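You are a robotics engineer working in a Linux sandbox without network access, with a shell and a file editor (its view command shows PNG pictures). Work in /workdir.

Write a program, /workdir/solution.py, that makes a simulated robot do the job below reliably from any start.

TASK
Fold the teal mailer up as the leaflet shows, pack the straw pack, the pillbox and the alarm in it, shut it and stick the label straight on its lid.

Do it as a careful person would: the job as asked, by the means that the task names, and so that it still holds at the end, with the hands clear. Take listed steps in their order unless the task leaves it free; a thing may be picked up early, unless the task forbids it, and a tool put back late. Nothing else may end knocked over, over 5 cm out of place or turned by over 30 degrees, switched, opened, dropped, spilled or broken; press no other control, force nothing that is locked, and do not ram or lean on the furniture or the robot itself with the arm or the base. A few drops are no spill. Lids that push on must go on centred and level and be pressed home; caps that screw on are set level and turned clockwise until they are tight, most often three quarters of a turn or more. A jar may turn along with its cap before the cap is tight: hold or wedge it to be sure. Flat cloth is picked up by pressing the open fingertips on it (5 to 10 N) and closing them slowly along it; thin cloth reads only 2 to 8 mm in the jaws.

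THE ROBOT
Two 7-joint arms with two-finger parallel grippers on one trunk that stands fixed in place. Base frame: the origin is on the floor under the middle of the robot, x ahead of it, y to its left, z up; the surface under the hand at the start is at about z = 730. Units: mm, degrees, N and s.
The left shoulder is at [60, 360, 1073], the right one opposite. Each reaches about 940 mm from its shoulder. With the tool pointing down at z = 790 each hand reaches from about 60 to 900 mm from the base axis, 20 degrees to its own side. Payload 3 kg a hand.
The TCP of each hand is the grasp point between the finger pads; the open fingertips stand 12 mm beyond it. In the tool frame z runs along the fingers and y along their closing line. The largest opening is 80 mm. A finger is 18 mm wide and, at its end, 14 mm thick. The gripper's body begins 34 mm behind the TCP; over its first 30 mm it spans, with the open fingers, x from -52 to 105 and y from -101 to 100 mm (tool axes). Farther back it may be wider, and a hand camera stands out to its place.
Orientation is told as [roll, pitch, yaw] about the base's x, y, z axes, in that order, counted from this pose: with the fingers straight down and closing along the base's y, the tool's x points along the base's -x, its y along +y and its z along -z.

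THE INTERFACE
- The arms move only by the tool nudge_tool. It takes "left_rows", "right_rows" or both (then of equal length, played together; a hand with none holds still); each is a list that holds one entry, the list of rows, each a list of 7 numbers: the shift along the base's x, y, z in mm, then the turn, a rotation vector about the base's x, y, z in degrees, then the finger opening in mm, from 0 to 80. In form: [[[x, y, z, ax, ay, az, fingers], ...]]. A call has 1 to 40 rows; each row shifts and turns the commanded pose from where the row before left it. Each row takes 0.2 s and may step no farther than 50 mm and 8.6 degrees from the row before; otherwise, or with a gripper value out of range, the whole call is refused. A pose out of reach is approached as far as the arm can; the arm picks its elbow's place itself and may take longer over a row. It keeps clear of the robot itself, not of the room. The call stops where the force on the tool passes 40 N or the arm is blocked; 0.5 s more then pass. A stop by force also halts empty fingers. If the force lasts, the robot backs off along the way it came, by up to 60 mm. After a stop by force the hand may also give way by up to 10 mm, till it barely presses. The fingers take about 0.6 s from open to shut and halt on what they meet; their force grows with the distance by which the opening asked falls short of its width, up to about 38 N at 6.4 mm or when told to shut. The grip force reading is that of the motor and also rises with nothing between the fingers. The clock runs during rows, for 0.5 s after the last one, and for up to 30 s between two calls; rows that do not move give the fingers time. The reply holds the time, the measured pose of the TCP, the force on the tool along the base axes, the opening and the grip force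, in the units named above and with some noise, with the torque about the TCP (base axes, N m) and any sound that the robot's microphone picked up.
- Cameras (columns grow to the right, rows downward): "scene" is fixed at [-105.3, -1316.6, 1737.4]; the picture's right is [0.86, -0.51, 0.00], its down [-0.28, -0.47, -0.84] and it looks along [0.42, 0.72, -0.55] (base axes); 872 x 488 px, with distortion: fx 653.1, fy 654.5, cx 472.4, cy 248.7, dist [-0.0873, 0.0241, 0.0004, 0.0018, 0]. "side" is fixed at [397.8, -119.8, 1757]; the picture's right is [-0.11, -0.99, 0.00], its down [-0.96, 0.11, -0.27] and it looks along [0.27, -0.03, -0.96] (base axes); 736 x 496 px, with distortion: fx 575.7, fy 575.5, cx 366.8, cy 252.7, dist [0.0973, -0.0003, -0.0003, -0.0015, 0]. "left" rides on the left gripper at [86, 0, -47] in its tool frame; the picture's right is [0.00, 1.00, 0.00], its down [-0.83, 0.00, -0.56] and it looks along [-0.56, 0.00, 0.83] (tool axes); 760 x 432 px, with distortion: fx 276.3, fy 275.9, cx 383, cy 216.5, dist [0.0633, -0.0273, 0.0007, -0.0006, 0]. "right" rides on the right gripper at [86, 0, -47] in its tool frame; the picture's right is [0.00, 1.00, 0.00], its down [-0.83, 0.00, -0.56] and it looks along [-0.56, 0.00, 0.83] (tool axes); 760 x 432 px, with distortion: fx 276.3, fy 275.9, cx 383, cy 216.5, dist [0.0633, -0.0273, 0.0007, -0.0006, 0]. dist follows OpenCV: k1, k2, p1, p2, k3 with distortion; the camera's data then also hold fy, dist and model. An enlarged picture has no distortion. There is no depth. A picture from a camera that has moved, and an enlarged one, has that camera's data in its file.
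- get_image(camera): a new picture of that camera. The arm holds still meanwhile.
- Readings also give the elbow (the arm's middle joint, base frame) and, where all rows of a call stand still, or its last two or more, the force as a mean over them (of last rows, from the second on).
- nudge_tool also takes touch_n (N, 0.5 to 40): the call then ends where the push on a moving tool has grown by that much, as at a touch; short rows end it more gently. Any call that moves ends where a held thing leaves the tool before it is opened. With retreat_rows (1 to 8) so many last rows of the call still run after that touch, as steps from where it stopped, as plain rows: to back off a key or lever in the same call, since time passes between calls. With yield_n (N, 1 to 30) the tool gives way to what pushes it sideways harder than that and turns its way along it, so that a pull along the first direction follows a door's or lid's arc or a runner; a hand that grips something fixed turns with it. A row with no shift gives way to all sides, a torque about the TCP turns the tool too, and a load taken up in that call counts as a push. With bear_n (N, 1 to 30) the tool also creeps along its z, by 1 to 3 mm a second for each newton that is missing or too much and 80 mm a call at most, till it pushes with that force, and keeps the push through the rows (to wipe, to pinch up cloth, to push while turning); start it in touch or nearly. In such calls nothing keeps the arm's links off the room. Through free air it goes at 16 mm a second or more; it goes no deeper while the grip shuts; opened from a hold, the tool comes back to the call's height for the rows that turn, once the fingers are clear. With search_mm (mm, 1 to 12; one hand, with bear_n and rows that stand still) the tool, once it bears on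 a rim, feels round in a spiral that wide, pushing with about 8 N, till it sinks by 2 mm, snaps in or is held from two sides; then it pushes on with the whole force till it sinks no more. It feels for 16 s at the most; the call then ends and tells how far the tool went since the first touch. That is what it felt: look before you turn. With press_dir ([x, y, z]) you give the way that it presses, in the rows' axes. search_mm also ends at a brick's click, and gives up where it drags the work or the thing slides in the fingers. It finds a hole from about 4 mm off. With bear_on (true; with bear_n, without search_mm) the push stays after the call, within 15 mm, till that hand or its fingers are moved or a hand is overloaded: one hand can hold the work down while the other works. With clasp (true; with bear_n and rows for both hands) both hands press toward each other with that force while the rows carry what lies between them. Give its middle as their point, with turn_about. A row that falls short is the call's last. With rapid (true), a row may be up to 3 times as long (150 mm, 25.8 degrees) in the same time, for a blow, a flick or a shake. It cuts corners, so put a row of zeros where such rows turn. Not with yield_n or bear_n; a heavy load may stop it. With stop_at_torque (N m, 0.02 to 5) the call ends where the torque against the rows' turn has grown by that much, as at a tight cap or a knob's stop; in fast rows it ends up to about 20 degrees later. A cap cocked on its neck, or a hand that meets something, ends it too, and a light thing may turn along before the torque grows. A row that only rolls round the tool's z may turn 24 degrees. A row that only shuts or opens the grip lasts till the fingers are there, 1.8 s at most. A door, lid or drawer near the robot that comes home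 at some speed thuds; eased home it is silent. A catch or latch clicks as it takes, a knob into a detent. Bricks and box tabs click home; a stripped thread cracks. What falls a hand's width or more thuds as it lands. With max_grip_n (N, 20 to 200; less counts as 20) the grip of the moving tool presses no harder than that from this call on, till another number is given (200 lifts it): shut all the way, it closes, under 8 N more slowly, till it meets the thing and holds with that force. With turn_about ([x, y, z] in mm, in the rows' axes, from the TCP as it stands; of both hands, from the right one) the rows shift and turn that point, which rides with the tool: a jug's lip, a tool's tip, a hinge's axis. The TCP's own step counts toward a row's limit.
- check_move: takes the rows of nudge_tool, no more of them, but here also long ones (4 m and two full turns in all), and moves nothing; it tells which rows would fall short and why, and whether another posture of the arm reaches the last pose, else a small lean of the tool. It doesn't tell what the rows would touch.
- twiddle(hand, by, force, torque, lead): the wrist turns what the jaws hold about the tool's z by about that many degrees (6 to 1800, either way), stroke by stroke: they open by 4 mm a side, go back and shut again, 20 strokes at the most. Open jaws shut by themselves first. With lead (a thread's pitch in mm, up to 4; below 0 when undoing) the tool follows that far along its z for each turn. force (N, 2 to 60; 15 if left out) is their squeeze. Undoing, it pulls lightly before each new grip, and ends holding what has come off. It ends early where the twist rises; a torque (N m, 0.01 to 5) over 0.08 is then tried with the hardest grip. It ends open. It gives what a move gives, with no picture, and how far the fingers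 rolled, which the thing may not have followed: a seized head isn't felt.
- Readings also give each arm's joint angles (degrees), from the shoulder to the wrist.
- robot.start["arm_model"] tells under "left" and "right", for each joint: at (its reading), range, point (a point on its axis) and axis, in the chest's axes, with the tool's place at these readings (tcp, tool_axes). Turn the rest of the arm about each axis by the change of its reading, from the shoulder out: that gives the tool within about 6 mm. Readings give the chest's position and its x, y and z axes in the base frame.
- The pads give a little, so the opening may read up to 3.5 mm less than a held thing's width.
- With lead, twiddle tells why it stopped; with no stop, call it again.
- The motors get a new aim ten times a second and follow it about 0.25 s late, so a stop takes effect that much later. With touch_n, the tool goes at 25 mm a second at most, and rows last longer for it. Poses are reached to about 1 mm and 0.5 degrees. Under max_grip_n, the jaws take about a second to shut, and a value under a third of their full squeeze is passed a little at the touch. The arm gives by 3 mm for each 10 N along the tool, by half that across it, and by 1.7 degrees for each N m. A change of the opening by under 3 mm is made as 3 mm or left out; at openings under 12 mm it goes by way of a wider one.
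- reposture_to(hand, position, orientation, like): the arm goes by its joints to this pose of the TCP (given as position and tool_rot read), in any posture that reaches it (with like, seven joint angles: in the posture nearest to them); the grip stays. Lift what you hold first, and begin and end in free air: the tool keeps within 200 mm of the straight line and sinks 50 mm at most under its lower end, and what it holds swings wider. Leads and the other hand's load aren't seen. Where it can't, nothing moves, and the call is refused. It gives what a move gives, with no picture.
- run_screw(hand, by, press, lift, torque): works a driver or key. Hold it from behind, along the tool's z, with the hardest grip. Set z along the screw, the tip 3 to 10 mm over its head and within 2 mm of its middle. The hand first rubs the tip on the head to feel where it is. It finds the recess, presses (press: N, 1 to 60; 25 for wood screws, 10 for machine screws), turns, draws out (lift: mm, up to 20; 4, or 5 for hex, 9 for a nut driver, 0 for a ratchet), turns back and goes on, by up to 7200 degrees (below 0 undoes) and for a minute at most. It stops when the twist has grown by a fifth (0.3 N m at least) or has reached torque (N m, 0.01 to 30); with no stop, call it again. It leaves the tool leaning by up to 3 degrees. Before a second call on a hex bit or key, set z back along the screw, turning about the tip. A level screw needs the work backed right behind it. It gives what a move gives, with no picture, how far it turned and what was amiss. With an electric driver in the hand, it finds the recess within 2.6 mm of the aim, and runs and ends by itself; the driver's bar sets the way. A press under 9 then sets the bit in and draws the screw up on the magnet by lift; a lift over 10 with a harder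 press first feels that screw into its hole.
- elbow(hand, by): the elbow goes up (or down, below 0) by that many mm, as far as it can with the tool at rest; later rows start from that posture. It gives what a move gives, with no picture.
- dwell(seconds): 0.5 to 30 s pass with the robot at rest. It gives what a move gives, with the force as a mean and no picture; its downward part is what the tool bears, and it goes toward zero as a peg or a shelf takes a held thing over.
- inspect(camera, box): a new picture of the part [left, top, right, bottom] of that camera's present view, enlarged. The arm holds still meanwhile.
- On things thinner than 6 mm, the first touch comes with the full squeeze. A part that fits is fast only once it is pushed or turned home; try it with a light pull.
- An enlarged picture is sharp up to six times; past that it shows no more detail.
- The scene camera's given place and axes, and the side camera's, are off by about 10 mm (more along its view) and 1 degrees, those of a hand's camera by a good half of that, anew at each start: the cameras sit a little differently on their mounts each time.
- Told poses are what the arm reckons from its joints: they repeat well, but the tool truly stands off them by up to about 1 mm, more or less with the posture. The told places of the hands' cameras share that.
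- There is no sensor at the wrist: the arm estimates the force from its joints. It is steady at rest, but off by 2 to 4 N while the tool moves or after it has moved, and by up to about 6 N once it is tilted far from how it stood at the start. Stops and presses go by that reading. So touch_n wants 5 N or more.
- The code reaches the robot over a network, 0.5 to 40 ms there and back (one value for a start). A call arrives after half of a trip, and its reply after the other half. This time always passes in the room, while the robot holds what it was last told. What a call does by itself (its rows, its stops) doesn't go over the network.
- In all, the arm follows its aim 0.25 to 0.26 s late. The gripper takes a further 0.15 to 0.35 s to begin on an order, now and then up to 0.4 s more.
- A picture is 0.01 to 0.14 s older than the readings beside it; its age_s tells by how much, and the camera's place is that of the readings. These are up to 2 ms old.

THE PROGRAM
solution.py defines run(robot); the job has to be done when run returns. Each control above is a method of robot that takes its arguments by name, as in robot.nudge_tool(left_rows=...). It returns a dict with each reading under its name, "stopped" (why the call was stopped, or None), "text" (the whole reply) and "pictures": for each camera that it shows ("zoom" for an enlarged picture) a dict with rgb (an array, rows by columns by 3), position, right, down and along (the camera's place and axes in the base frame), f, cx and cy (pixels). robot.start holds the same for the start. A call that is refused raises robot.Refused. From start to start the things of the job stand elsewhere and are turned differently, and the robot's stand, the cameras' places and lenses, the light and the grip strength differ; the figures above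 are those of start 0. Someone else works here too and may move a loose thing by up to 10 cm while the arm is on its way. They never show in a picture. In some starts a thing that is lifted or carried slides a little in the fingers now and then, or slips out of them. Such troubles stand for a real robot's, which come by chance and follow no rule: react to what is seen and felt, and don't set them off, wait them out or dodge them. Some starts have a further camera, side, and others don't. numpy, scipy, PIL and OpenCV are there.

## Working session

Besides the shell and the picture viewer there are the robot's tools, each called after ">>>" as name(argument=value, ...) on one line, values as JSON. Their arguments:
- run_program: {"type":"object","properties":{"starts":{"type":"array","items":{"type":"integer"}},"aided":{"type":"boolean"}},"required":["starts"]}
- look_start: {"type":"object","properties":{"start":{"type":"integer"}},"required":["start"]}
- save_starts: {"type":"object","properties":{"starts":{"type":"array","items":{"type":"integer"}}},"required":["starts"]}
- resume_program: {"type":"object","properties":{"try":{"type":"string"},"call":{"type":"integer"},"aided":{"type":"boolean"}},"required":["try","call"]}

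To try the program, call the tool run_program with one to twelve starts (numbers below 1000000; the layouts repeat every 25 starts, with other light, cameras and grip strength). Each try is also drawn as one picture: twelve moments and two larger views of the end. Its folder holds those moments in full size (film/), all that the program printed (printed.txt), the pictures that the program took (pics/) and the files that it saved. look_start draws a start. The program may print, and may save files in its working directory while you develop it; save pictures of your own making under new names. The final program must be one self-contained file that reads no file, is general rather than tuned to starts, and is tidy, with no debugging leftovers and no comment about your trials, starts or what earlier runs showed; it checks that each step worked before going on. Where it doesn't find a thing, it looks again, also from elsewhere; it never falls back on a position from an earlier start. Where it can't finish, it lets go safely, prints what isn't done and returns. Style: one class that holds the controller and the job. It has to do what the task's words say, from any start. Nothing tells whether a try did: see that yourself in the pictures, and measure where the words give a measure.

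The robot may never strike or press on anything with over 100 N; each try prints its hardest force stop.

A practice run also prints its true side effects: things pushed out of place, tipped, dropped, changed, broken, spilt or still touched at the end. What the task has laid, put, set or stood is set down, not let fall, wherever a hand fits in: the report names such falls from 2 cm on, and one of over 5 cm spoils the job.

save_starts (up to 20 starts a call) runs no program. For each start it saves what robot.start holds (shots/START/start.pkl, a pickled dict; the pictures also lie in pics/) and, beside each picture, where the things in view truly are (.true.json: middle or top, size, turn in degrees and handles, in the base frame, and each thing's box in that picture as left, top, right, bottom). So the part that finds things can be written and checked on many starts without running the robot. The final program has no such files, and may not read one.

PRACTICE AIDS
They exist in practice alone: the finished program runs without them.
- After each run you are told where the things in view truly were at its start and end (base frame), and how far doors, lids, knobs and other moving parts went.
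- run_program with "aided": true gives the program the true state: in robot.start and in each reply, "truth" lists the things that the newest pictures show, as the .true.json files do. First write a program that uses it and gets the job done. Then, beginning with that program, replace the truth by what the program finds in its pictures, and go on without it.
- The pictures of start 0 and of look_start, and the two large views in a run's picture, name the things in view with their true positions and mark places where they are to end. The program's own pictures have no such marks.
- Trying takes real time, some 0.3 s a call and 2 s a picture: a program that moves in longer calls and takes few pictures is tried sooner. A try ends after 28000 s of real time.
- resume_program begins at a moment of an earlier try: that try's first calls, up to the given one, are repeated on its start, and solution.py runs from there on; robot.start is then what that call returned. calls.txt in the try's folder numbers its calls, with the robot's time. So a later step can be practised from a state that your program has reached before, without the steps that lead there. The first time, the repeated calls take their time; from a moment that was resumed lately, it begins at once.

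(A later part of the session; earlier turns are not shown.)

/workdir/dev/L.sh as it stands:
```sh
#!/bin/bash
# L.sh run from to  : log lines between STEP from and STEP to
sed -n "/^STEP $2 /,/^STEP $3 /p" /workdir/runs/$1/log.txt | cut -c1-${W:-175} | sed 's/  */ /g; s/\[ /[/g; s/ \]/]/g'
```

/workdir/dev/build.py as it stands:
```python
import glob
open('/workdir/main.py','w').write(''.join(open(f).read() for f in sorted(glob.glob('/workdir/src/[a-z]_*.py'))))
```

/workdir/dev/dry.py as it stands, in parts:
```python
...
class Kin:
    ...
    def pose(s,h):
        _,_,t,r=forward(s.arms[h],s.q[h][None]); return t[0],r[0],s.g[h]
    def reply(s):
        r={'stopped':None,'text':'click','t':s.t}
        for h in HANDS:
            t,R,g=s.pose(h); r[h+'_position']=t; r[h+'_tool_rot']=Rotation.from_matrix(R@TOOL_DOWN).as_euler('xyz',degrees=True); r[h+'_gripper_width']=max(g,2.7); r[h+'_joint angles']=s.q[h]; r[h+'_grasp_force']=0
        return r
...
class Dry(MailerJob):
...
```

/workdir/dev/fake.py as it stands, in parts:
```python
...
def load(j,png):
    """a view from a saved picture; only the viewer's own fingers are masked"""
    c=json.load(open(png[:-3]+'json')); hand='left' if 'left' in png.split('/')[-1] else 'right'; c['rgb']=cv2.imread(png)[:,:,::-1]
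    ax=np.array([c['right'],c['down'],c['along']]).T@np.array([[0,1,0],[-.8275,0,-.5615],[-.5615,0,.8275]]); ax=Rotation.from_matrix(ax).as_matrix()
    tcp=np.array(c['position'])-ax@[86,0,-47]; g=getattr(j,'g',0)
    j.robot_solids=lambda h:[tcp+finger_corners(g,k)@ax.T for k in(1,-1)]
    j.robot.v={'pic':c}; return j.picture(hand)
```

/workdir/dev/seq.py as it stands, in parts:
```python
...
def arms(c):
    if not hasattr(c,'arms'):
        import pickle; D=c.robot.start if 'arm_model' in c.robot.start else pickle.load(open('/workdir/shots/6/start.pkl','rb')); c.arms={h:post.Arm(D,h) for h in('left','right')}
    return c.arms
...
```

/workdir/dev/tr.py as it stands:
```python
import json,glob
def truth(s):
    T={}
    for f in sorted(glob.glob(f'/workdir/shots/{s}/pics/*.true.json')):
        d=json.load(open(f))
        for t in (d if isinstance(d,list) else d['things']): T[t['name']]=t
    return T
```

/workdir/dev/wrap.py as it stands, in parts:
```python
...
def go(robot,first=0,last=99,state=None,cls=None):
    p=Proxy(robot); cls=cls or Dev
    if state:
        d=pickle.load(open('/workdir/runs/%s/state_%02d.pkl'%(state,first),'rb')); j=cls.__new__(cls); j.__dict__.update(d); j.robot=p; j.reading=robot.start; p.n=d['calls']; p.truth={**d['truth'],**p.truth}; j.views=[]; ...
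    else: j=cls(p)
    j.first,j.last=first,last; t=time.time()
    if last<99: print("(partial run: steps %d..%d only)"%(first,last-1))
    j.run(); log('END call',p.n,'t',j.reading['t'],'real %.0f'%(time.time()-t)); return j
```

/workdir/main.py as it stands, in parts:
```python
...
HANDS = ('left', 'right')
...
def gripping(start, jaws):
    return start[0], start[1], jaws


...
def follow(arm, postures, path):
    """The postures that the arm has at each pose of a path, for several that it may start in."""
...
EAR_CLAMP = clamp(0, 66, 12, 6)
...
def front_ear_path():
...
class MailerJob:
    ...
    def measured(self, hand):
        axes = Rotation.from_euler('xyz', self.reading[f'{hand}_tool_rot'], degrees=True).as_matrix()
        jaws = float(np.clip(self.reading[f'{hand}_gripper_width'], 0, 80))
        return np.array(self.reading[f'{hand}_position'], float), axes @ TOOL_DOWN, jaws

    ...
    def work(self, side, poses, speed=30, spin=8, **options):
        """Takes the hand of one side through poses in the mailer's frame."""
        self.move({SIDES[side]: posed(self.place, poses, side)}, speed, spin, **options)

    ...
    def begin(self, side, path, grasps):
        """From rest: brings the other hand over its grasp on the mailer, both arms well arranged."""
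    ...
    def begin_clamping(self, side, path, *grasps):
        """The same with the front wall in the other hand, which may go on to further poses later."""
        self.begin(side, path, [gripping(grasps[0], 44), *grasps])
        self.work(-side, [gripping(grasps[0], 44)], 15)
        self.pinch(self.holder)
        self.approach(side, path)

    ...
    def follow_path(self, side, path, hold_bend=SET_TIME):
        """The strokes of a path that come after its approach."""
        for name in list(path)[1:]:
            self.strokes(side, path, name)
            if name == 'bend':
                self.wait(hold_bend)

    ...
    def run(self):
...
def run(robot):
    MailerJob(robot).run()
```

View /workdir/runs/092_start304/film.png

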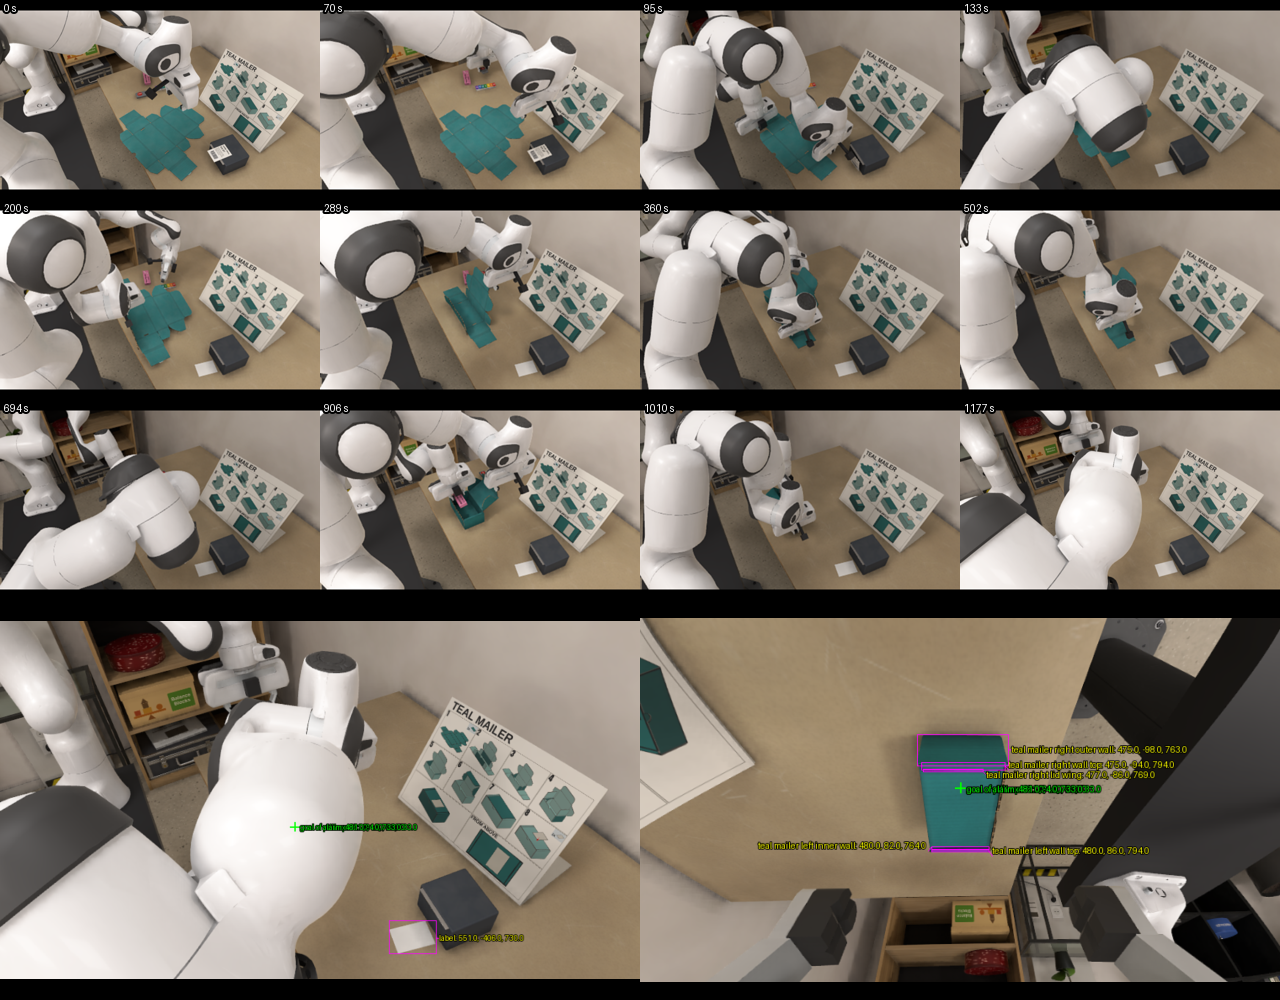

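```bash
cd /workdir; export OMP_NUM_THREADS=1 OPENBLAS_NUM_THREADS=1; cat > dev/t_j.py <<'E'
import pickle,sys,numpy as np
f=open('/workdir/runs/%s/views.pkl'%sys.argv[1],'rb'); last=None
while True:
    try: r=pickle.load(f)
    except EOFError: break
    if int(sys.argv[2])<=r['call']<=int(sys.argv[3]) and r['hand']==sys.argv[4]:
        d=r['reading']; h=sys.argv[4]; print(r['call'],r['by'][-2:],d[h+'_position'],d[h+'_tool_rot'],d[h+'_joint angles'])
E
python dev/t_j.py 092_start302 45 115 left; sed -n 45,112p runs/092_start302/calls.txt | cut -c1-150; cat dev/dry.py dev/fake.py
```

```text
47 ['look', 'look'] [551.4, 44.3, 991.8] [-0.1, -12.2, -90.0] [11.9, 9.1, 19.1, 121.8, 10.9, 43.9, -66.8]
53 ['pick_up', 'reach_for'] [848.9, 30.7, 866.4] [0.1, 44.0, 115.2] [16.1, 62.3, 6.2, 60.8, 48.6, 34.7, 97.1]
55 ['pick_up', 'reach_for'] [850.5, 28.2, 786.4] [0.0, 43.8, 112.1] [15.8, 75.4, 7.4, 48.3, 47.1, 36.7, 94.1]
66 ['look', 'look'] [552.0, 43.2, 991.4] [0.0, -11.6, -90.2] [-12.4, 12.2, 44.4, 121.6, 2.0, 43.7, -60.6]
70 ['pick_up', 'reach_for'] [840.0, 33.8, 867.6] [0.5, 43.5, -155.2] [18.6, 62.1, 14.0, 60.7, -68.1, 45.8, -88.0]
72 ['pick_up', 'reach_for'] [842.0, 58.4, 791.5] [0.0, 31.8, 118.4] [-16.1, 98.7, 80.8, 55.0, -76.8, 48.6, -208.9]
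80 ['pick_up', 'reach_for'] [841.6, 55.6, 868.5] [0.2, 32.0, 116.3] [-18.3, 91.1, 80.9, 59.5, -71.1, 52.7, -208.8]
85 ['look', 'look'] [551.0, 42.3, 992.3] [0.4, -11.9, -90.1] [-45.0, 63.6, 91.4, 117.2, -61.7, 68.1, -20.9]
91 ['pick_up', 'reach_for'] [841.7, 58.6, 868.1] [-0.4, 31.9, 115.1] [-18.9, 98.8, 93.0, 59.2, -84.7, 59.3, -208.8]
96 ['look', 'look'] [551.5, 43.0, 992.5] [0.0, -12.0, -89.9] [-45.1, 56.7, 88.5, 117.7, -55.3, 63.0, -23.9]
103 ['pick_up', 'reach_for'] [841.2, 55.8, 867.6] [0.2, 32.3, 117.0] [-18.4, 89.3, 77.9, 60.5, -68.4, 50.5, -208.2]
105 ['pick_up', 'reach_for'] [840.3, 57.0, 788.0] [0.1, 32.1, 119.9] [-14.6, 91.3, 67.6, 56.8, -62.5, 41.2, -208.9]
110 ['look', 'look'] [550.8, 44.3, 992.7] [-0.1, -12.1, -90.3] [-45.4, 55.3, 88.0, 118.1, -53.8, 61.9, -25.1]
45 97.3 s nudge_tool
46 99.9 s nudge_tool
47 99.9 s get_image
48 100.0 s get_image
49 102.3 s nudge_tool
50 112.3 s nudge_tool
51 114.6 s nudge_tool
52 116.7 s nudge_tool
53 116.7 s get_image
54 118.9 s nudge_tool
55 119.0 s get_image
56 120.6 s nudge_tool
57 122.4 s nudge_tool
58 124.1 s nudge_tool
59 125.3 s nudge_tool
60 130.4 s nudge_tool
61 138.9 s nudge_tool
62 143.5 s nudge_tool
63 146.3 s nudge_tool
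64 147.0 s nudge_tool
65 149.4 s nudge_tool
66 149.4 s get_image
67 149.6 s get_image
68 152.2 s nudge_tool
69 156.6 s nudge_tool
70 156.6 s get_image
71 160.9 s nudge_tool
72 160.9 s get_image
73 163.4 s nudge_tool
74 165.3 s nudge_tool
75 166.4 s nudge_tool
76 167.4 s nudge_tool
77 168.7 s reposture_to
78 177.1 s nudge_tool
79 179.1 s nudge_tool
80 179.2 s get_image
81 181.0 s nudge_tool
82 189.7 s nudge_tool
83 191.4 s nudge_tool
84 192.9 s nudge_tool
85 192.9 s get_image
86 193.0 s get_image
87 194.5 s nudge_tool
88 204.1 s nudge_tool
89 205.7 s nudge_tool
90 207.8 s nudge_tool
91 207.8 s get_image
92 210.5 s nudge_tool
93 219.3 s nudge_tool
94 221.3 s nudge_tool
95 222.2 s nudge_tool
96 222.3 s get_image
97 222.5 s get_image
98 224.0 s nudge_tool
99 225.8 s reposture_to
100 234.3 s nudge_tool
101 235.1 s nudge_tool
102 237.1 s nudge_tool
103 237.2 s get_image
104 239.4 s nudge_tool
105 239.4 s get_image
106 241.0 s nudge_tool
107 249.7 s nudge_tool
108 251.9 s nudge_tool
109 252.8 s nudge_tool
110 252.9 s get_image
111 253.1 s get_image
112 254.2 s nudge_tool
"""kinematic dry run: python dry.py layouts..."""
import sys,pickle,time,numpy as np; sys.path.insert(0,'/workdir'); sys.path.insert(0,'/workdir/dev')
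if __name__=='__main__' and len(sys.argv)>1 and sys.argv[1]=='b': exec(open('/workdir/dev/build.py').read()); sys.argv.pop(1)
from main import *; import main
from tr import truth
np.set_printoptions(precision=0,suppress=True,linewidth=200)
# edge,left,leaflet
ENV={0:(428,436,(928,-96,-100)),1:(382,586,(920,96,-93)),2:(428,486,(960,-56,-101)),3:(334,584,(848,96,-98)),4:(334,434,(788,-264,-86)),5:(384,638,(860,8,-92)),
6:(284,560,(745,-10,-72)),7:(334,500,(830,-140,-95)),8:(432,560,(900,60,-83)),9:(334,560,(830,20,-102)),10:(432,586,(944,-8,-86)),11:(432,560,(950,100,-88)),12:(384,534,(892,-72,-86)),
13:(334,600,(810,50,-95)),14:(430,486,(920,36,-87)),15:(384,480,(890,-30,-72)),16:(284,634,(788,104,-108)),17:(284,430,(790,-60,-82)),18:(384,480,(895,-90,-90)),19:(334,480,(840,-220,-97)),
20:(334,634,(868,144,-78)),21:(334,560,(860,-40,-100)),22:(430,434,(928,-56,-96)),23:(284,560,(770,-20,-85)),24:(384,400,(885,-140,-86))}
class Refused(Exception): pass
class Kin:
    Refused=Refused
    def __init__(s,n):
        s.start=pickle.load(open(f'/workdir/shots/{n}/start.pkl','rb')); s.arms={h:arm_model(s.start,h) for h in HANDS}; s.q={h:np.array(s.start[h+'_joint angles'],float) for h in HANDS}
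        s.g={h:80. for h in HANDS}; s.t=0; s.cmd={h:s.pose(h)[:2] for h in HANDS}; s.worst={}; s.job=None; s.width=0
    def pose(s,h):
        _,_,t,r=forward(s.arms[h],s.q[h][None]); return t[0],r[0],s.g[h]
    def reply(s):
        r={'stopped':None,'text':'click','t':s.t}
        for h in HANDS:
            t,R,g=s.pose(h); r[h+'_position']=t; r[h+'_tool_rot']=Rotation.from_matrix(R@TOOL_DOWN).as_euler('xyz',degrees=True); r[h+'_gripper_width']=max(g,2.7); r[h+'_joint angles']=s.q[h]; r[h+'_grasp_force']=0
        return r
    def low(s,k,v): s.worst[k]=min(s.worst.get(k,1e9),v)
    def check(s):
        j=s.job; P={h:s.pose(h) for h in HANDS}; B={h:arm_balls(s.arms[h],s.q[h]) for h in HANDS}
        s.low('arms',arm_gap(B['left'],B['right']))
        t,R,_=P['right']; pts=np.vstack([lo+(hi-lo)*GRID for lo,hi in HAND_BOXES[:4]])@R.T+t; s.low('hands',box_gap(HAND_BOXES[:4],[P['left']],pts))
        M=mailer_points(j.place,j.fold)
        for h in HANDS:
            s.low('room '+h[0],joint_room(s.arms[h],s.q[h])); s.low('reach '+h[0],-overreach(s.arms[h],[P[h]]))
            s.low('fix '+h[0],min(box_gap(HAND_BOXES,[P[h]],j.fixtures),(cdist(B[h][:8],j.fixtures).min(1)-BALL_RADII[:8]).min()))
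            s.low('link '+h[0],min((cdist(B[h][:8],M).min(1)-BALL_RADII[:8]).min(),(B[h][:8,2]-TABLE-BALL_RADII[:8]).min()))
            I=[j.item_points(n) for n in j.loose_items() if n!=j.target]
            if I: s.low('item '+h[0],box_gap(HAND_BOXES,[P[h]],np.vstack(I)))
    def nudge_tool(s,left_rows=None,right_rows=None,**k):
        rows={h:r[0] for h,r in(('left',left_rows),('right',right_rows)) if r}; n=len(next(iter(rows.values()))); assert 1<=n<=40,n
        for i in range(n):
            for h in rows:
                r=np.array(rows[h][i]); assert np.linalg.norm(r[:3])<=50 and np.linalg.norm(r[3:6])<=8.6 and 0<=r[6]<=80,r
                t,R=s.cmd[h]; t=t+r[:3]; R=turn(r[3:6])@R; s.cmd[h]=(t,R); s.g[h]=r[6]
                q=follow(s.arms[h],s.q[h][None],[(t,R,0)])[-1]; s.q[h]=step_toward(s.arms[h],q,t,R)[0]
            s.t+=.2
            if i%2==0 or i==n-1: s.check()
        s.t+=.5; return s.reply()
    def dwell(s,seconds): s.t+=seconds; return s.reply()
    def reposture_to(s,hand,position,orientation,like):
        s.q[hand]=np.array(like); s.cmd[hand]=s.pose(hand)[:2]; s.t+=3; s.low('posture',0); s.check(); return s.reply()
GRID=np.indices((3,5,3)).reshape(3,-1).T/[2,4,2]
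LIM={'arms':25,'hands':5,'room':5,'reach':-6,'fix':12,'link':15,'item':4,'posture':-1}
class Dry(MailerJob):
    target=None
    def survey(s):
        T=truth(s.n); P=lambda n:np.array([*T[n]['centre'][:2],T[n]['yaw']],float); s.place=P('teal mailer'); s.things={n:P(n) for n in THINGS}
        s.edge,s.left_edge,s.leaflet=ENV[s.n]; s.fixtures=np.vstack([leaflet_points(s.leaflet),block_points(feeder_of(s.things['label']),FEEDER)])
        s.overview(430); m=placed(s.place,(0,78))
        for over in (pose((130,0,TRAVEL),tool(0),0),pose((160,-30,TRAVEL),tool(45,10,-135),0)): s.move({h:posed((min(m[0],680),m[1],-90),[over],k) for k,h in SIDES.items()})
    def picture(s,h): return None
    def look(s,expected=()):
        s.fold.update(expected); s.bent.update(expected); s.rest(); s.target=None
    def find_thing(s,n,v,about=None): return s.things[n]
    def find_ear(s,ear):
        if 'back' in ear: s.fold['back wall']=68
        return 90
    def find_held(s,*a): return np.zeros(3)
    def holds(s,w): return True
    def touch_table(s,*h): s.felt={k:0 for k in HANDS}
    def pick_up(s,n):
        s.target=n; r=super().pick_up(n)
        if r[2]>0: s.notes.append('grip %s %d'%(n[:5],r[2]))
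        return r
    def set_down(s,n,p,*a): s.notes.append('park %s %s'%(n[:5],p)); super().set_down(n,p,*a)
    def push_blank(s,g): super().push_blank(g); s.notes.append('push %s'%s.place)
    def packed(s,n): s.stack+=16; del s.things[n]; return True
    def label_place(s): return np.zeros(3)
    def attempt(s,action,*a):
        def act():
            try: action()
            except RuntimeError as e: s.notes.append('ERR '+str(e)); raise
        super().attempt(act,*a)
def dry(n,last=99):
    k=Kin(n); j=Dry(k); j.n=n; k.job=j; j.notes=[]; t0=time.time(); out=[]
    for i,(what,f) in enumerate(j.steps()[:last]):
        k.worst={}
        try: f()
        except RuntimeError as e: out.append(f'   {i} FAILED {e} {j.notes}'); break
        bad=['%s %.0f'%(a,v) for a,v in k.worst.items() if v<LIM[a.split()[0]]]
        if bad or j.notes: out.append(f'   {i} {what[:22]}: '+', '.join(bad)+' | '+'; '.join(j.notes))
        j.notes=[]
    print(n,'edge',j.edge,'wall',j.wall_place,'tray',j.tray_place,'lid',j.lid_place,'t %.0f'%k.t,'real %.0f'%(time.time()-t0)); print('\n'.join(out),flush=True); return j
if __name__=='__main__':
    for n in sys.argv[1:]: dry(*map(int,n.split(':')))
import sys,pickle,numpy as np,cv2,glob,time; sys.path.insert(0,'/workdir')
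exec(open('/workdir/dev/build.py').read())
import main; from main import *
np.set_printoptions(precision=1,suppress=True,linewidth=200)
class Fake:
    def __init__(s): s.start=pickle.load(open('/workdir/shots/6/start.pkl','rb'))
    def get_image(s,camera): return {'pictures':{camera:s.v['pic']}}
def job(): return MailerJob(Fake())
def view(j,v): j.robot.v=v; j.reading=v['r']; return j.picture(v['hand'])
def draw(j,v,extra=()):
    v=aim_view(v,j.mounts[v['hand']]); im=np.clip(v['rgb'][:,:,::-1]*(.6+.4*v['free'][...,None]),0,255).astype('u1').copy()
    for f in mailer_faces(v,panel_frames(j.place,j.fold)): cv2.polylines(im,[(project(v,f)*8).astype('i4')],True,(0,0,255),1,cv2.LINE_AA,3)
    for f in extra: cv2.polylines(im,[(f*8).astype('i4')],True,(0,255,255),1,cv2.LINE_AA,3)
    return im
def tile(ims,n,w=760):
    ims=[cv2.resize(i,(w,int(i.shape[0]*w/i.shape[1])),interpolation=cv2.INTER_AREA) for i in ims]
    while len(ims)%n: ims.append(ims[0]*0)
    cv2.imwrite('/workdir/pics/t.png',np.vstack([np.hstack(ims[i:i+n]) for i in range(0,len(ims),n)]))
import json
def load(j,png):
    """a view from a saved picture; only the viewer's own fingers are masked"""
    c=json.load(open(png[:-3]+'json')); hand='left' if 'left' in png.split('/')[-1] else 'right'; c['rgb']=cv2.imread(png)[:,:,::-1]
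    ax=np.array([c['right'],c['down'],c['along']]).T@np.array([[0,1,0],[-.8275,0,-.5615],[-.5615,0,.8275]]); ax=Rotation.from_matrix(ax).as_matrix()
    tcp=np.array(c['position'])-ax@[86,0,-47]; g=getattr(j,'g',0)
    j.robot_solids=lambda h:[tcp+finger_corners(g,k)@ax.T for k in(1,-1)]
    j.robot.v={'pic':c}; return j.picture(hand)
```

```bash
cd /workdir; W=200 dev/L.sh 092_start318 5 6 | head -50;  W=200 dev/L.sh 092_start318 13 14 | head -40; python dev/tally.py 092
```

```text
STEP 5 fold in the right front ear call 132 t 322.5
 feel c140 r F[-1 -3 6] [0. 0.3 0.3] rfe -6 
 bear c141 r F[-1 -8 21] [0. 0.3 0.3] rfe -6 
 approach c143 l[-104 100 111] e[0 0 0] F[-1 0 -1] g70/0 r F[-3 -7 21] [0.5 -0.1 -0.] rfe -6 lbe -11 
 pinch c144 l[-104 99 112] e[0 -1 1] F[0 0 -2] g2/38 r F[-3 -7 21] [0.5 -0.1 -0.] rfe -6 lbe -11 
 bend c145 l[-104 56 121] e[0 0 0] F[1 2 2] g2/38 r F[-3 -6 20] [0.5 -0.1 -0.] rfe -6 lbe -11 
 ease c147 l[-104 64 121] e[0 0 0] F[1 -1 1] g2/38 r F[-3 -6 21] [0.5 -0.1 -0.] rfe -6 lbe -11 
 leave c150 r F[-3 -6 21] [0. 0.3 0.3] rfe -6 bw 86 
 look c155 t362 [559.5 -40.9 -91.] err [0.1 -0.5 -0.] share 0.84 fw 85/85 *bw 85/86 *l -4/-5 rfe 0/-6 lfe 0/-6 lbe 0/-11 cpu 1
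 pinch c162 l F[-1 1 -2] [0.2 -1. -0.] lfe -6 lbe -11 rfe -6 
 SHORT call 163 right row 12 (row 12: the arm would meet the other arm; short by 10.0 mm and 6.0 degrees)
 INTERRUPTED right hand out of reach, approached as far as the arm can ['in_place:1962', 'action:2035', 'begin_clamping:1242', 'approach:1246', 'move:1078']
 at c163 l F[-1 1 -1] [0.5 -2. -0.5] lfe -6 lbe -11 rfe -6 GAP 4 
 feel c165 l F[0 0 -1] [0.5 -2. -0.5] lfe -6 lbe -11 rfe -6 
 look c171 t392 [558.1 -41.6 -91.4] err [0.4 -0.1 0.4] share 0.86 fw 84/84 bw 81/82 l -3/-4 *rfe -6/-6 lfe 0/-6 lbe 0/-11 cpu 1
 ear right front ear -5.740628407992109 -5.9
 pinch c175 l F[0 0 0] [-0.2 0.4 -0.1] lfe -6 lbe -11 
 SHORT call 176 right row 12 (row 12: the arm would meet the other arm; short by 13.0 mm and 8.0 degrees)
 INTERRUPTED right hand out of reach, approached as far as the arm can ['in_place:1962', 'action:2035', 'begin_clamping:1242', 'approach:1246', 'move:1078']
 at c176 l F[-1 1 0] [-0.2 0.4 -0.1] lfe -6 lbe -11 GAP 5 
 feel c178 l F[-1 0 -1] [0.2 0.5 0.1] lfe -6 lbe -11 rfe -6 
 look c184 t415 [558.2 -41.7 -91.4] err [0.3 -0.2 0.4] share 0.85 fw 84/84 bw 80/80 l -3/-4 *rfe -5/-6 lfe 0/-6 lbe 0/-11 cpu 1
 ear right front ear -5.4743995928830715 -5.9
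 pinch c189 l F[-2 -1 0] [-0.2 -0.7 -0.1] lfe -6 lbe -11 
 approach c191 l F[0 0 0] r[100 -84 27] e[0 0 0] F[0 -1 2] g0/26 [-0.2 -0.7 -0.1] lfe -6 lbe -11 
 bend c192 l F[0 -3 0] r[73 -31 29] e[1 0 0] F[0 -1 1] g0/26 [0.6 -1.6 -0.1] rfe 154 lfe -6 
 leave c194 l F[0 -1 0] r[118 -25 101] e[1 -1 0] F[-2 -1 0] g0/25 [-0.2 -0.7 -0.1] lfe -6 rfe 92 lbe -11 
 feel c197 l F[1 -1 0] [-0.2 -0.7 -0.1] lfe -6 lbe -11 
 look c203 t463 [557.3 -41.7 -91.5] err [0.4 -0.3 0.5] share 0.88 fw 84/84 bw 77/78 l -2/-4 *rfe 83/92 lfe 0/-6 lbe 0/-11 cpu 1
 ear right front ear 92 92.0
STEP 6 fold in the left back ear call 203 t 463.3
STEP 13 pack the straw pack call 406 t 917.3
 find straw pack 1 [802. 201.5 107.5] err [1. -0.5 -0.5]
 find straw pack 1 [857.5 199.8 112.5] err [1.5 -1.2 -0.5]
 SHORT call 412 left row 25 (row 25: joint 2, 7 at its end (1 is at the shoulder); short by 3.0 mm and 5.0 degrees)
 INTERRUPTED left hand out of reach, approached as far as the arm can ['in_place:1962', 'pack:1845', 'pick_up:1787', 'reach_for:1774', 'travel:1258', 'move:1078']
 at c412 l[-208 372 48] e[0 0 0] F[-2 -1 -1] g54/0 [0.1 0.1 -0.1] ROOM 0
 look c418 t947 [478.4 -1.1 -90.9] err [-0.1 -0.4 0.3] share 0.94 fw 91/90 bw 89/90 l -60/-62 tf 69/69 rlw 94/92 llw 96/95 cpu 1
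 find straw pack 4 [858. 199.5 113.] err [2. -1.5 0.]
 packed straw pack False (array([-208.2, 374.2, 8.]), np.float64(23.93173008908728), 0)
 find straw pack 1 [857. 204. 113.] err [1. 3. 0.]
 find straw pack 1 [856.5 204. 112.5] err [0.5 3. -0.5]
 feel c439 l[-212 374 8] e[-1 0 0] F[0 -1 -1] g54/0 [-0.2 0.2 -0.1] 
 feel c441 l[-212 374 20] e[-1 0 0] F[0 -1 -3] g34/38 [-0.2 0.2 -0.1] 
 park straw pack [856.5 204. 112.5] -> [700. 334. 270.]
 feel c445 l[-340 216 15] e[-1 -1 0] F[0 -1 2] g34/38 [-0.2 0.2 -0.1] 
 feel c446 l[-339 216 8] e[-1 0 0] F[0 -1 3] g34/38 [-0.2 0.2 -0.1] 
 find straw pack 1 [700. 337.8 90.] err [1. -0.2 0.]
 find straw pack 1 [699.5 337.5 90.] err [0.5 -0.5 0.]
 feel c455 l[-343 215 7] e[-1 -1 -1] F[-1 1 -1] g54/0 [-0.2 0.2 -0.1] 
 feel c457 l[-343 215 20] e[-1 -1 0] F[1 -1 0] g34/38 [-0.2 0.2 -0.1] 
 held straw pack [-0.9 -0.9 -1.8] (array([0.2, -0.4, 12.3]), array([0. , 0. , 12.3]), 89.0, 10)
 approach c461 l[0 2 51] e[0 -1 -1] F[0 -1 -1] g34/38 [-0.1 -0.2 0.2] 
 STOP call 462 stopped in row 7 (left hand): the force on the tool changed by as much as was asked; the commanded pose now lies on the row's line
 feel c462 l[1 2 27] e[0 0 0] F[0 -1 -2] g34/38 [0.2 0.1 0.1] 
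 leave c464 l[-1 -40 170] e[-1 0 0] F[-2 0 -2] g41/0 [-0.5 -2.9 0.4] 
 look c468 t1042 [475.8 -0.3 -90.6] err [0.2 -0.3 0.3] share 0.94 fw 91/90 bw 90/90 l -60/-61 tf 69/69 rlw 95/92 llw 96/94 cpu 1
 packed straw pack True (array([0.6, 5.2, 11.]), np.float64(-0.43188389618450174), 0)
STEP 14 pack the pillbox call 468 t 1041.7
092_start209 err [-0.6 -0.7  0.2] 5:bw,rfe | 7:bw,lfe
092_start300 err [ 0.6  0.6 -0.2] 5:bw,rfe | 7:bw,lfe | 9:low,low,low I10 F16 | 10:I2 F2 FAILED
092_start301 err [-1.  -0.6 -0.1] 5:bw,rfe | 7:bw,lfe
092_start302 err [ 0.4 -0.8 -0.1] 1:I5 S4 FAILED
092_start303 err [-0.5 -0.2 -0.1] 5:bw,rfe | 7:bw,lfe
092_start304 err [-0.6  0.4  0.1] 5:bw,rfe | 7:bw,lfe | 18:l,l,l,l I4 F4 S2 FAILED
092_start305 err [-0.1  0.3  0.2] 5:bw,rfe | 7:bw,lfe
092_start307 err [-0.8 -0.6 -0.1] 5:bw,rfe | 7:bw,lfe
092_start312 err [ 1.6 -0.3  0. ] 2:push3 | 5:bw,rfe | 7:bw,lfe
092_start315 err [ 0.3 -1.1 -0.1] 5:bw,rfe | 7:bw,lfe
092_start318 err [0.3 0.  0.2] 5:bw,rfe,rfe,rfe I2 S2 GAP | 7:bw,lfe | 13:I1 S1
092_start319 err [ 0.3 -0.1  0.2] 5:bw,rfe | 7:bw,lfe
```

```bash
cd /workdir; export OMP_NUM_THREADS=1 OPENBLAS_NUM_THREADS=1; cat > dev/redo.py <<'E'
"""kinematic replay from a picture record of a run"""
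import sys; sys.path.insert(0,'/workdir/dev')
from dry import *
def at(run,call,step):
    n=int(run.split('start')[1])%25; f=open('/workdir/runs/%s/views.pkl'%run,'rb')
    while True:
        r=pickle.load(f)
        if r['call']>=call: break
    k=Kin(n); k.q={h:np.array(r['reading'][h+'_joint angles'],float) for h in HANDS}; k.cmd={h:k.pose(h)[:2] for h in HANDS}
    j=Dry(k); d=pickle.load(open('/workdir/runs/%s/state_%02d.pkl'%(run,step),'rb')); arms=d['arms']; k.arms=arms; k.cmd={h:k.pose(h)[:2] for h in HANDS}
    j.__dict__.update({a:v for a,v in d.items() if a not in('aim',)}); j.__dict__.update({a:r[a] for a in('place','fold','things','stack')})
    j.reading=k.reply(); j.aim={h:j.measured(h) for h in HANDS}; k.job=j; j.notes=[]; j.n=n; j.holder=None; j.carrier=None
    return j,k
E
cat > dev/t_r.py <<'E'
from redo import *
for call in (155,171,184):
    j,k=at('092_start318',call,5); print(call,k.q)
    j.begin_clamping(1,front_ear_path(),EAR_CLAMP); j.follow_path(1,front_ear_path()); print(k.q,{a:round(float(v)) for a,v in k.worst.items()})
E
cd dev; python t_r.py; python t_j.py 092_start318 150 205 left;  python t_j.py 092_start318 150 205 right; sed -n 150,192p ../runs/092_start318/calls.txt | tr '\n' ';'
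```

```text
155 {'left': array([-50.,  14.,  73., 128.,  -2.,  44., -66.]), 'right': array([-14.,   0.,  27., 132.,  16.,  46., -87.])}
{'left': array([-102.,  -37.,  143.,  126.,   71.,   26., -108.]), 'right': array([-56.,  49.,  65., 137., -73.,  23.,  65.])} {'arms': -30, 'hands': 21, 'room l': 21, 'reach l': 147, 'fix l': 214, 'link l': 167, 'item l': 74, 'room r': 19, 'reach r': 61, 'fix r': 168, 'link r': 120, 'item r': 117, 'posture': 0}
171 {'left': array([-51.,  12.,  74., 128.,  -2.,  44., -67.]), 'right': array([-72.,  62.,  96., 128., -57.,  68., -37.])}
{'left': array([ 12.,  31.,  20., 132., -17.,   8., -46.]), 'right': array([-53.,  44.,  61., 138., -66.,  18.,  61.])} {'arms': 95, 'hands': 21, 'room l': 36, 'reach l': 149, 'fix l': 217, 'link l': 154, 'item l': 74, 'room r': 16, 'reach r': 61, 'fix r': 167, 'link r': 120, 'item r': 117, 'posture': 0}
184 {'left': array([-48.,  11.,  71., 128.,   1.,  44., -68.]), 'right': array([-72.,  63.,  96., 128., -57.,  68., -37.])}
{'left': array([ 10.,  32.,  22., 132., -22.,   8., -43.]), 'right': array([-53.,  44.,  61., 139., -67.,  18.,  63.])} {'arms': 100, 'hands': 21, 'room l': 36, 'reach l': 148, 'fix l': 216, 'link l': 153, 'item l': 74, 'room r': 16, 'reach r': 59, 'fix r': 167, 'link r': 125, 'item r': 118, 'posture': 0}
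154 ['look', 'look'] [560.5, 130.8, 990.1] [-0.1, -12.3, -89.9] [-49.8, 13.6, 73.2, 127.8, -2.3, 43.5, -65.9]
170 ['look', 'look'] [558.5, 132.1, 993.2] [0.2, -11.9, -90.4] [-51.1, 12.4, 74.5, 128.2, -1.5, 43.8, -66.8]
183 ['look', 'look'] [558.3, 131.4, 991.1] [0.0, -11.9, -90.0] [-47.5, 10.9, 70.8, 128.1, 0.9, 43.7, -68.2]
202 ['look', 'look'] [557.3, 131.0, 992.4] [0.1, -12.1, -90.0] [-20.5, 4.7, 43.1, 128.2, 11.4, 44.2, -75.5]
155 ['look', 'look'] [559.7, -213.2, 991.8] [0.1, -12.0, 90.0] [-13.6, 0.1, 27.3, 131.8, 16.1, 46.4, -87.3]
171 ['look', 'look'] [559.5, -213.3, 992.3] [0.1, -11.9, 90.0] [-71.5, 62.0, 95.8, 127.8, -56.7, 67.9, -37.4]
184 ['look', 'look'] [558.2, -214.1, 991.8] [0.1, -12.2, 89.9] [-71.8, 62.6, 95.9, 128.1, -57.1, 67.9, -37.1]
203 ['look', 'look'] [557.1, -214.5, 992.0] [-0.2, -12.1, 90.2] [-72.0, 62.2, 96.0, 128.4, -57.0, 67.6, -37.4]
150 356.9 s nudge_tool;151 358.6 s nudge_tool;152 361.1 s nudge_tool;153 362.1 s nudge_tool;154 362.1 s get_image;155 362.2 s get_image;156 364.4 s nudge_tool;157 367.6 s reposture_to;158 369.1 s reposture_to;159 370.6 s reposture_to;160 373.9 s nudge_tool;161 375.2 s nudge_tool;162 377.2 s nudge_tool;163 380.1 s nudge_tool;164 382.9 s nudge_tool;165 383.6 s nudge_tool;166 385.8 s nudge_tool;167 386.9 s nudge_tool;168 389.1 s nudge_tool;169 391.5 s nudge_tool;170 391.5 s get_image;171 391.7 s get_image;172 393.5 s nudge_tool;173 397.7 s nudge_tool;174 399.1 s nudge_tool;175 401.0 s nudge_tool;176 404.0 s nudge_tool;177 406.7 s nudge_tool;178 407.5 s nudge_tool;179 409.2 s nudge_tool;180 410.4 s nudge_tool;181 412.6 s nudge_tool;182 414.8 s nudge_tool;183 414.8 s get_image;184 415.0 s get_image;185 416.7 s nudge_tool;186 418.8 s reposture_to;187 421.2 s nudge_tool;188 422.5 s nudge_tool;189 424.5 s nudge_tool;190 427.4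 s nudge_tool;191 430.4 s nudge_tool;192 437.6 s nudge_tool;
```

```bash
cd /workdir/dev; export OMP_NUM_THREADS=1 OPENBLAS_NUM_THREADS=1; cat > t_r.py <<'E'
from redo import *
class D(Dry):
    def posture_costs(s,hand,postures,path):
        c,b=super().posture_costs(hand,postures,path)
        if hand=='left':
            p=follow(s.arms[hand],postures,path)
            for i in range(len(c)): print(i,postures[i],p[len(p)//2,i],'%.0f'%c[i])
        return c,b
    def swing_elbow(s,hand,chain,now,best): print(hand,now,best); return super().swing_elbow(hand,chain,now,best)
for call in (155,):
    j,k=at('092_start318',call,5); print(call,k.q); j.__class__=D
    j.begin_clamping(1,front_ear_path(),EAR_CLAMP); j.follow_path(1,front_ear_path()); print(k.q,{a:round(float(v)) for a,v in k.worst.items()})
E
python t_r.py
```

```text
155 {'left': array([-50.,  14.,  73., 128.,  -2.,  44., -66.]), 'right': array([-14.,   0.,  27., 132.,  16.,  46., -87.])}
0 [  92.   47.  -85.  115.   64.   73. -108.] [ 102.   60.  -64.  125.   93.   52. -113.] 102
1 [  91.   40.  -81.  116.   58.   68. -105.] [  98.   53.  -59.  125.   88.   45. -113.] 92
2 [  89.   33.  -76.  116.   51.   63. -102.] [  92.   47.  -53.  125.   83.   38. -112.] 82
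3 [ 86.  27. -71. 117.  45.  59. -99.] [  85.   41.  -45.  125.   77.   31. -111.] 71
4 [ 81.  22. -65. 118.  39.  55. -95.] [  77.   37.  -36.  126.   71.   26. -108.] 59
5 [ 75.  18. -58. 118.  34.  53. -92.] [  73.   35.  -32.  126.   67.   23. -107.] 53
6 [ 68.  15. -50. 119.  30.  51. -89.] [  66.   33.  -24.  127.   62.   19. -104.] 43
7 [ 61.  13. -42. 119.  27.  50. -87.] [  59.   31.  -17.  128.   56.   16. -100.] 34
8 [ 53.  12. -33. 119.  24.  49. -85.] [ 52.  30. -11. 129.  49.  14. -96.] 26
9 [ 45.  11. -25. 119.  22.  49. -84.] [ 45.  29.  -5. 130.  41.  11. -90.] 18
10 [ 37.  10. -17. 119.  20.  48. -82.] [ 39.  29.   1. 131.  33.  10. -85.] 10
11 [ 28.  10.  -8. 119.  18.  48. -81.] [ 33.  29.   5. 132.  25.   8. -78.] 3
12 [ 20.  10.   0. 120.  16.  47. -80.] [ 28.  29.   9. 132.  16.   8. -72.] 3
13 [ 12.  10.   9. 120.  14.  47. -78.] [ 24.  29.  12. 133.   7.   7. -65.] 5
14 [  4.  10.  17. 120.  12.  47. -77.] [ 20.  30.  15. 133.  -1.   7. -58.] 6
15 [ -4.  11.  26. 120.  10.  46. -76.] [ 16.  30.  17. 132.  -9.   7. -52.] 6
16 [-12.  12.  34. 120.   7.  46. -74.] [ 13.  31.  20. 132. -17.   8. -46.] 5
17 [-20.  13.  42. 120.   4.  46. -72.] [  9.  32.  22. 132. -24.   8. -41.] 5
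18 [-28.  15.  50. 120.   0.  46. -69.] [  6.  33.  25. 131. -31.   9. -36.] 6
19 [-35.  18.  57. 120.  -5.  46. -66.] [  2.  34.  28. 130. -37.  11. -31.] 7
20 [-41.  21.  64. 120. -10.  46. -62.] [  2.  34.  28. 130. -38.  11. -31.] 7
21 [-45.  26.  70. 120. -17.  48. -57.] [ -1.  35.  30. 130. -43.  12. -27.] 9
22 [-49.  31.  74. 119. -25.  49. -52.] [ -6.  38.  35. 129. -51.  15. -21.] 10
23 [-51.  37.  78. 118. -32.  52. -47.] [-13.  41.  41. 127. -60.  19. -16.] 11
24 [-53.  43.  81. 118. -40.  55. -43.] [-20.  46.  48. 126. -69.  24. -11.] 12
25 [-54.  50.  85. 117. -47.  60. -39.] [-26.  53.  55. 125. -77.  31.  -8.] 12
26 [-54.  57.  88. 116. -53.  64. -35.] [-32.  60.  61. 125. -84.  39.  -6.] 16
27 [-54.  65.  91. 115. -60.  70. -32.] [-36.  69.  67. 125. -89.  47.  -6.] 20
28 [-53.  72.  94. 115. -66.  76. -29.] [-40.  77.  71. 125. -95.  55.  -6.] 25
29 [-52.  80.  98. 114. -72.  82. -27.] [ -42.   85.   75.  125. -100.   62.   -7.] 30
30 [-51.  87. 101. 114. -77.  88. -26.] [ -44.   94.   78.  125. -104.   70.   -8.] 89
left 20 20
right 20 33
{'left': array([-102.,  -37.,  143.,  126.,   71.,   26., -108.]), 'right': array([-56.,  49.,  65., 137., -73.,  23.,  65.])} {'arms': -30, 'hands': 21, 'room l': 21, 'reach l': 147, 'fix l': 214, 'link l': 167, 'item l': 74, 'room r': 19, 'reach r': 61, 'fix r': 168, 'link r': 120, 'item r': 117, 'posture': 0}
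```

```bash
cd /workdir/dev; export OMP_NUM_THREADS=1 OPENBLAS_NUM_THREADS=1; cat > t_r.py <<'E'
from redo import *
class D(Dry):
    def posture_costs(s,hand,postures,path):
        c,b=super().posture_costs(hand,postures,path)
        if hand=='left':
            p=follow(s.arms[hand],postures,path)
            for i in range(12): print(path[i][0],p[i+1,20],p[i+1,15],p[i+1,25])
        return c,b
class K(Kin):
    def check(s): print('  ',s.pose('left')[0],s.q['left']) if s.t<4.5 else 0
for call in (155,):
    j,k=at('092_start318',call,5); print(call,k.q); j.__class__=D; k.__class__=K
    j.begin(1,front_ear_path(),[gripping(EAR_CLAMP,44),EAR_CLAMP])
    k.t=0; j.work(-1,[gripping(EAR_CLAMP,44)],15)
E
python t_r.py
```

```text
155 {'left': array([-50.,  14.,  73., 128.,  -2.,  44., -66.]), 'right': array([-14.,   0.,  27., 132.,  16.,  46., -87.])}
   [580. 131. 991.] [-45.  18.  68. 124.  -7.  45. -63.]
   [600. 131. 991.] [-41.  21.  64. 120. -10.  46. -62.]
[551. 105. 991.] [-48.  12.  74. 130.  -3.  39. -63.] [ -2.   4.  28. 129.  12.  40. -74.] [-57.  47.  89. 126. -49.  54. -33.]
[503.  79. 992.] [-70.   9. 101. 138.  -1.  32. -60.] [  0.  -3.  31. 137.  15.  35. -72.] [-60.  44.  94. 134. -52.  49. -26.]
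[503.  62. 944.] [-34.  11.  66. 138.  -7.  27. -55.] [  1.   5.  32. 138.  10.  27. -67.] [-52.  43.  84. 134. -56.  43. -22.]
[503.  46. 896.] [-20.  20.  51. 136. -21.  21. -44.] [  5.  13.  29. 137.   2.  20. -61.] [-42.  45.  74. 132. -62.  38. -18.]
[503.  29. 848.] [ -8.  27.  39. 133. -30.  17. -36.] [ 11.  22.  24. 135.  -5.  14. -55.] [-33.  48.  64. 129. -68.  35. -13.]
[503.  29. 788.] [  2.  34.  28. 130. -38.  11. -31.] [ 16.  30.  17. 132.  -9.   7. -52.] [-26.  53.  55. 125. -77.  31.  -8.]
[503.  29. 788.] [  2.  34.  28. 130. -38.  11. -31.] [ 16.  30.  17. 132.  -9.   7. -52.] [-26.  53.  55. 125. -77.  31.  -8.]
[503.  29. 788.] [  2.  34.  28. 130. -38.  11. -31.] [ 16.  30.  17. 132.  -9.   7. -52.] [-26.  53.  55. 125. -77.  31.  -8.]
[503.  29. 788.] [  2.  34.  28. 130. -38.  11. -31.] [ 16.  30.  17. 132.  -9.   7. -52.] [-26.  53.  55. 125. -77.  31.  -8.]
[503.  29. 788.] [  2.  34.  28. 130. -38.  11. -31.] [ 16.  30.  17. 132.  -9.   7. -52.] [-26.  53.  55. 125. -77.  31.  -8.]
[503.  29. 788.] [  2.  34.  28. 130. -38.  11. -31.] [ 16.  30.  17. 132.  -9.   7. -52.] [-26.  53.  55. 125. -77.  31.  -8.]
[503.  29. 788.] [  2.  34.  28. 130. -38.  11. -31.] [ 16.  30.  17. 132.  -9.   7. -52.] [-26.  53.  55. 125. -77.  31.  -8.]
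   [600. 131. 991.] [-41.  21.  64. 120. -10.  46. -62.]
   [503.  29. 833.] [ -97.  -31.  137.  129.   63.   28. -102.]
   [503.  29. 803.] [-101.  -35.  141.  127.   69.   27. -106.]
   [503.  29. 788.] [-102.  -37.  143.  126.   71.   26. -108.]
```

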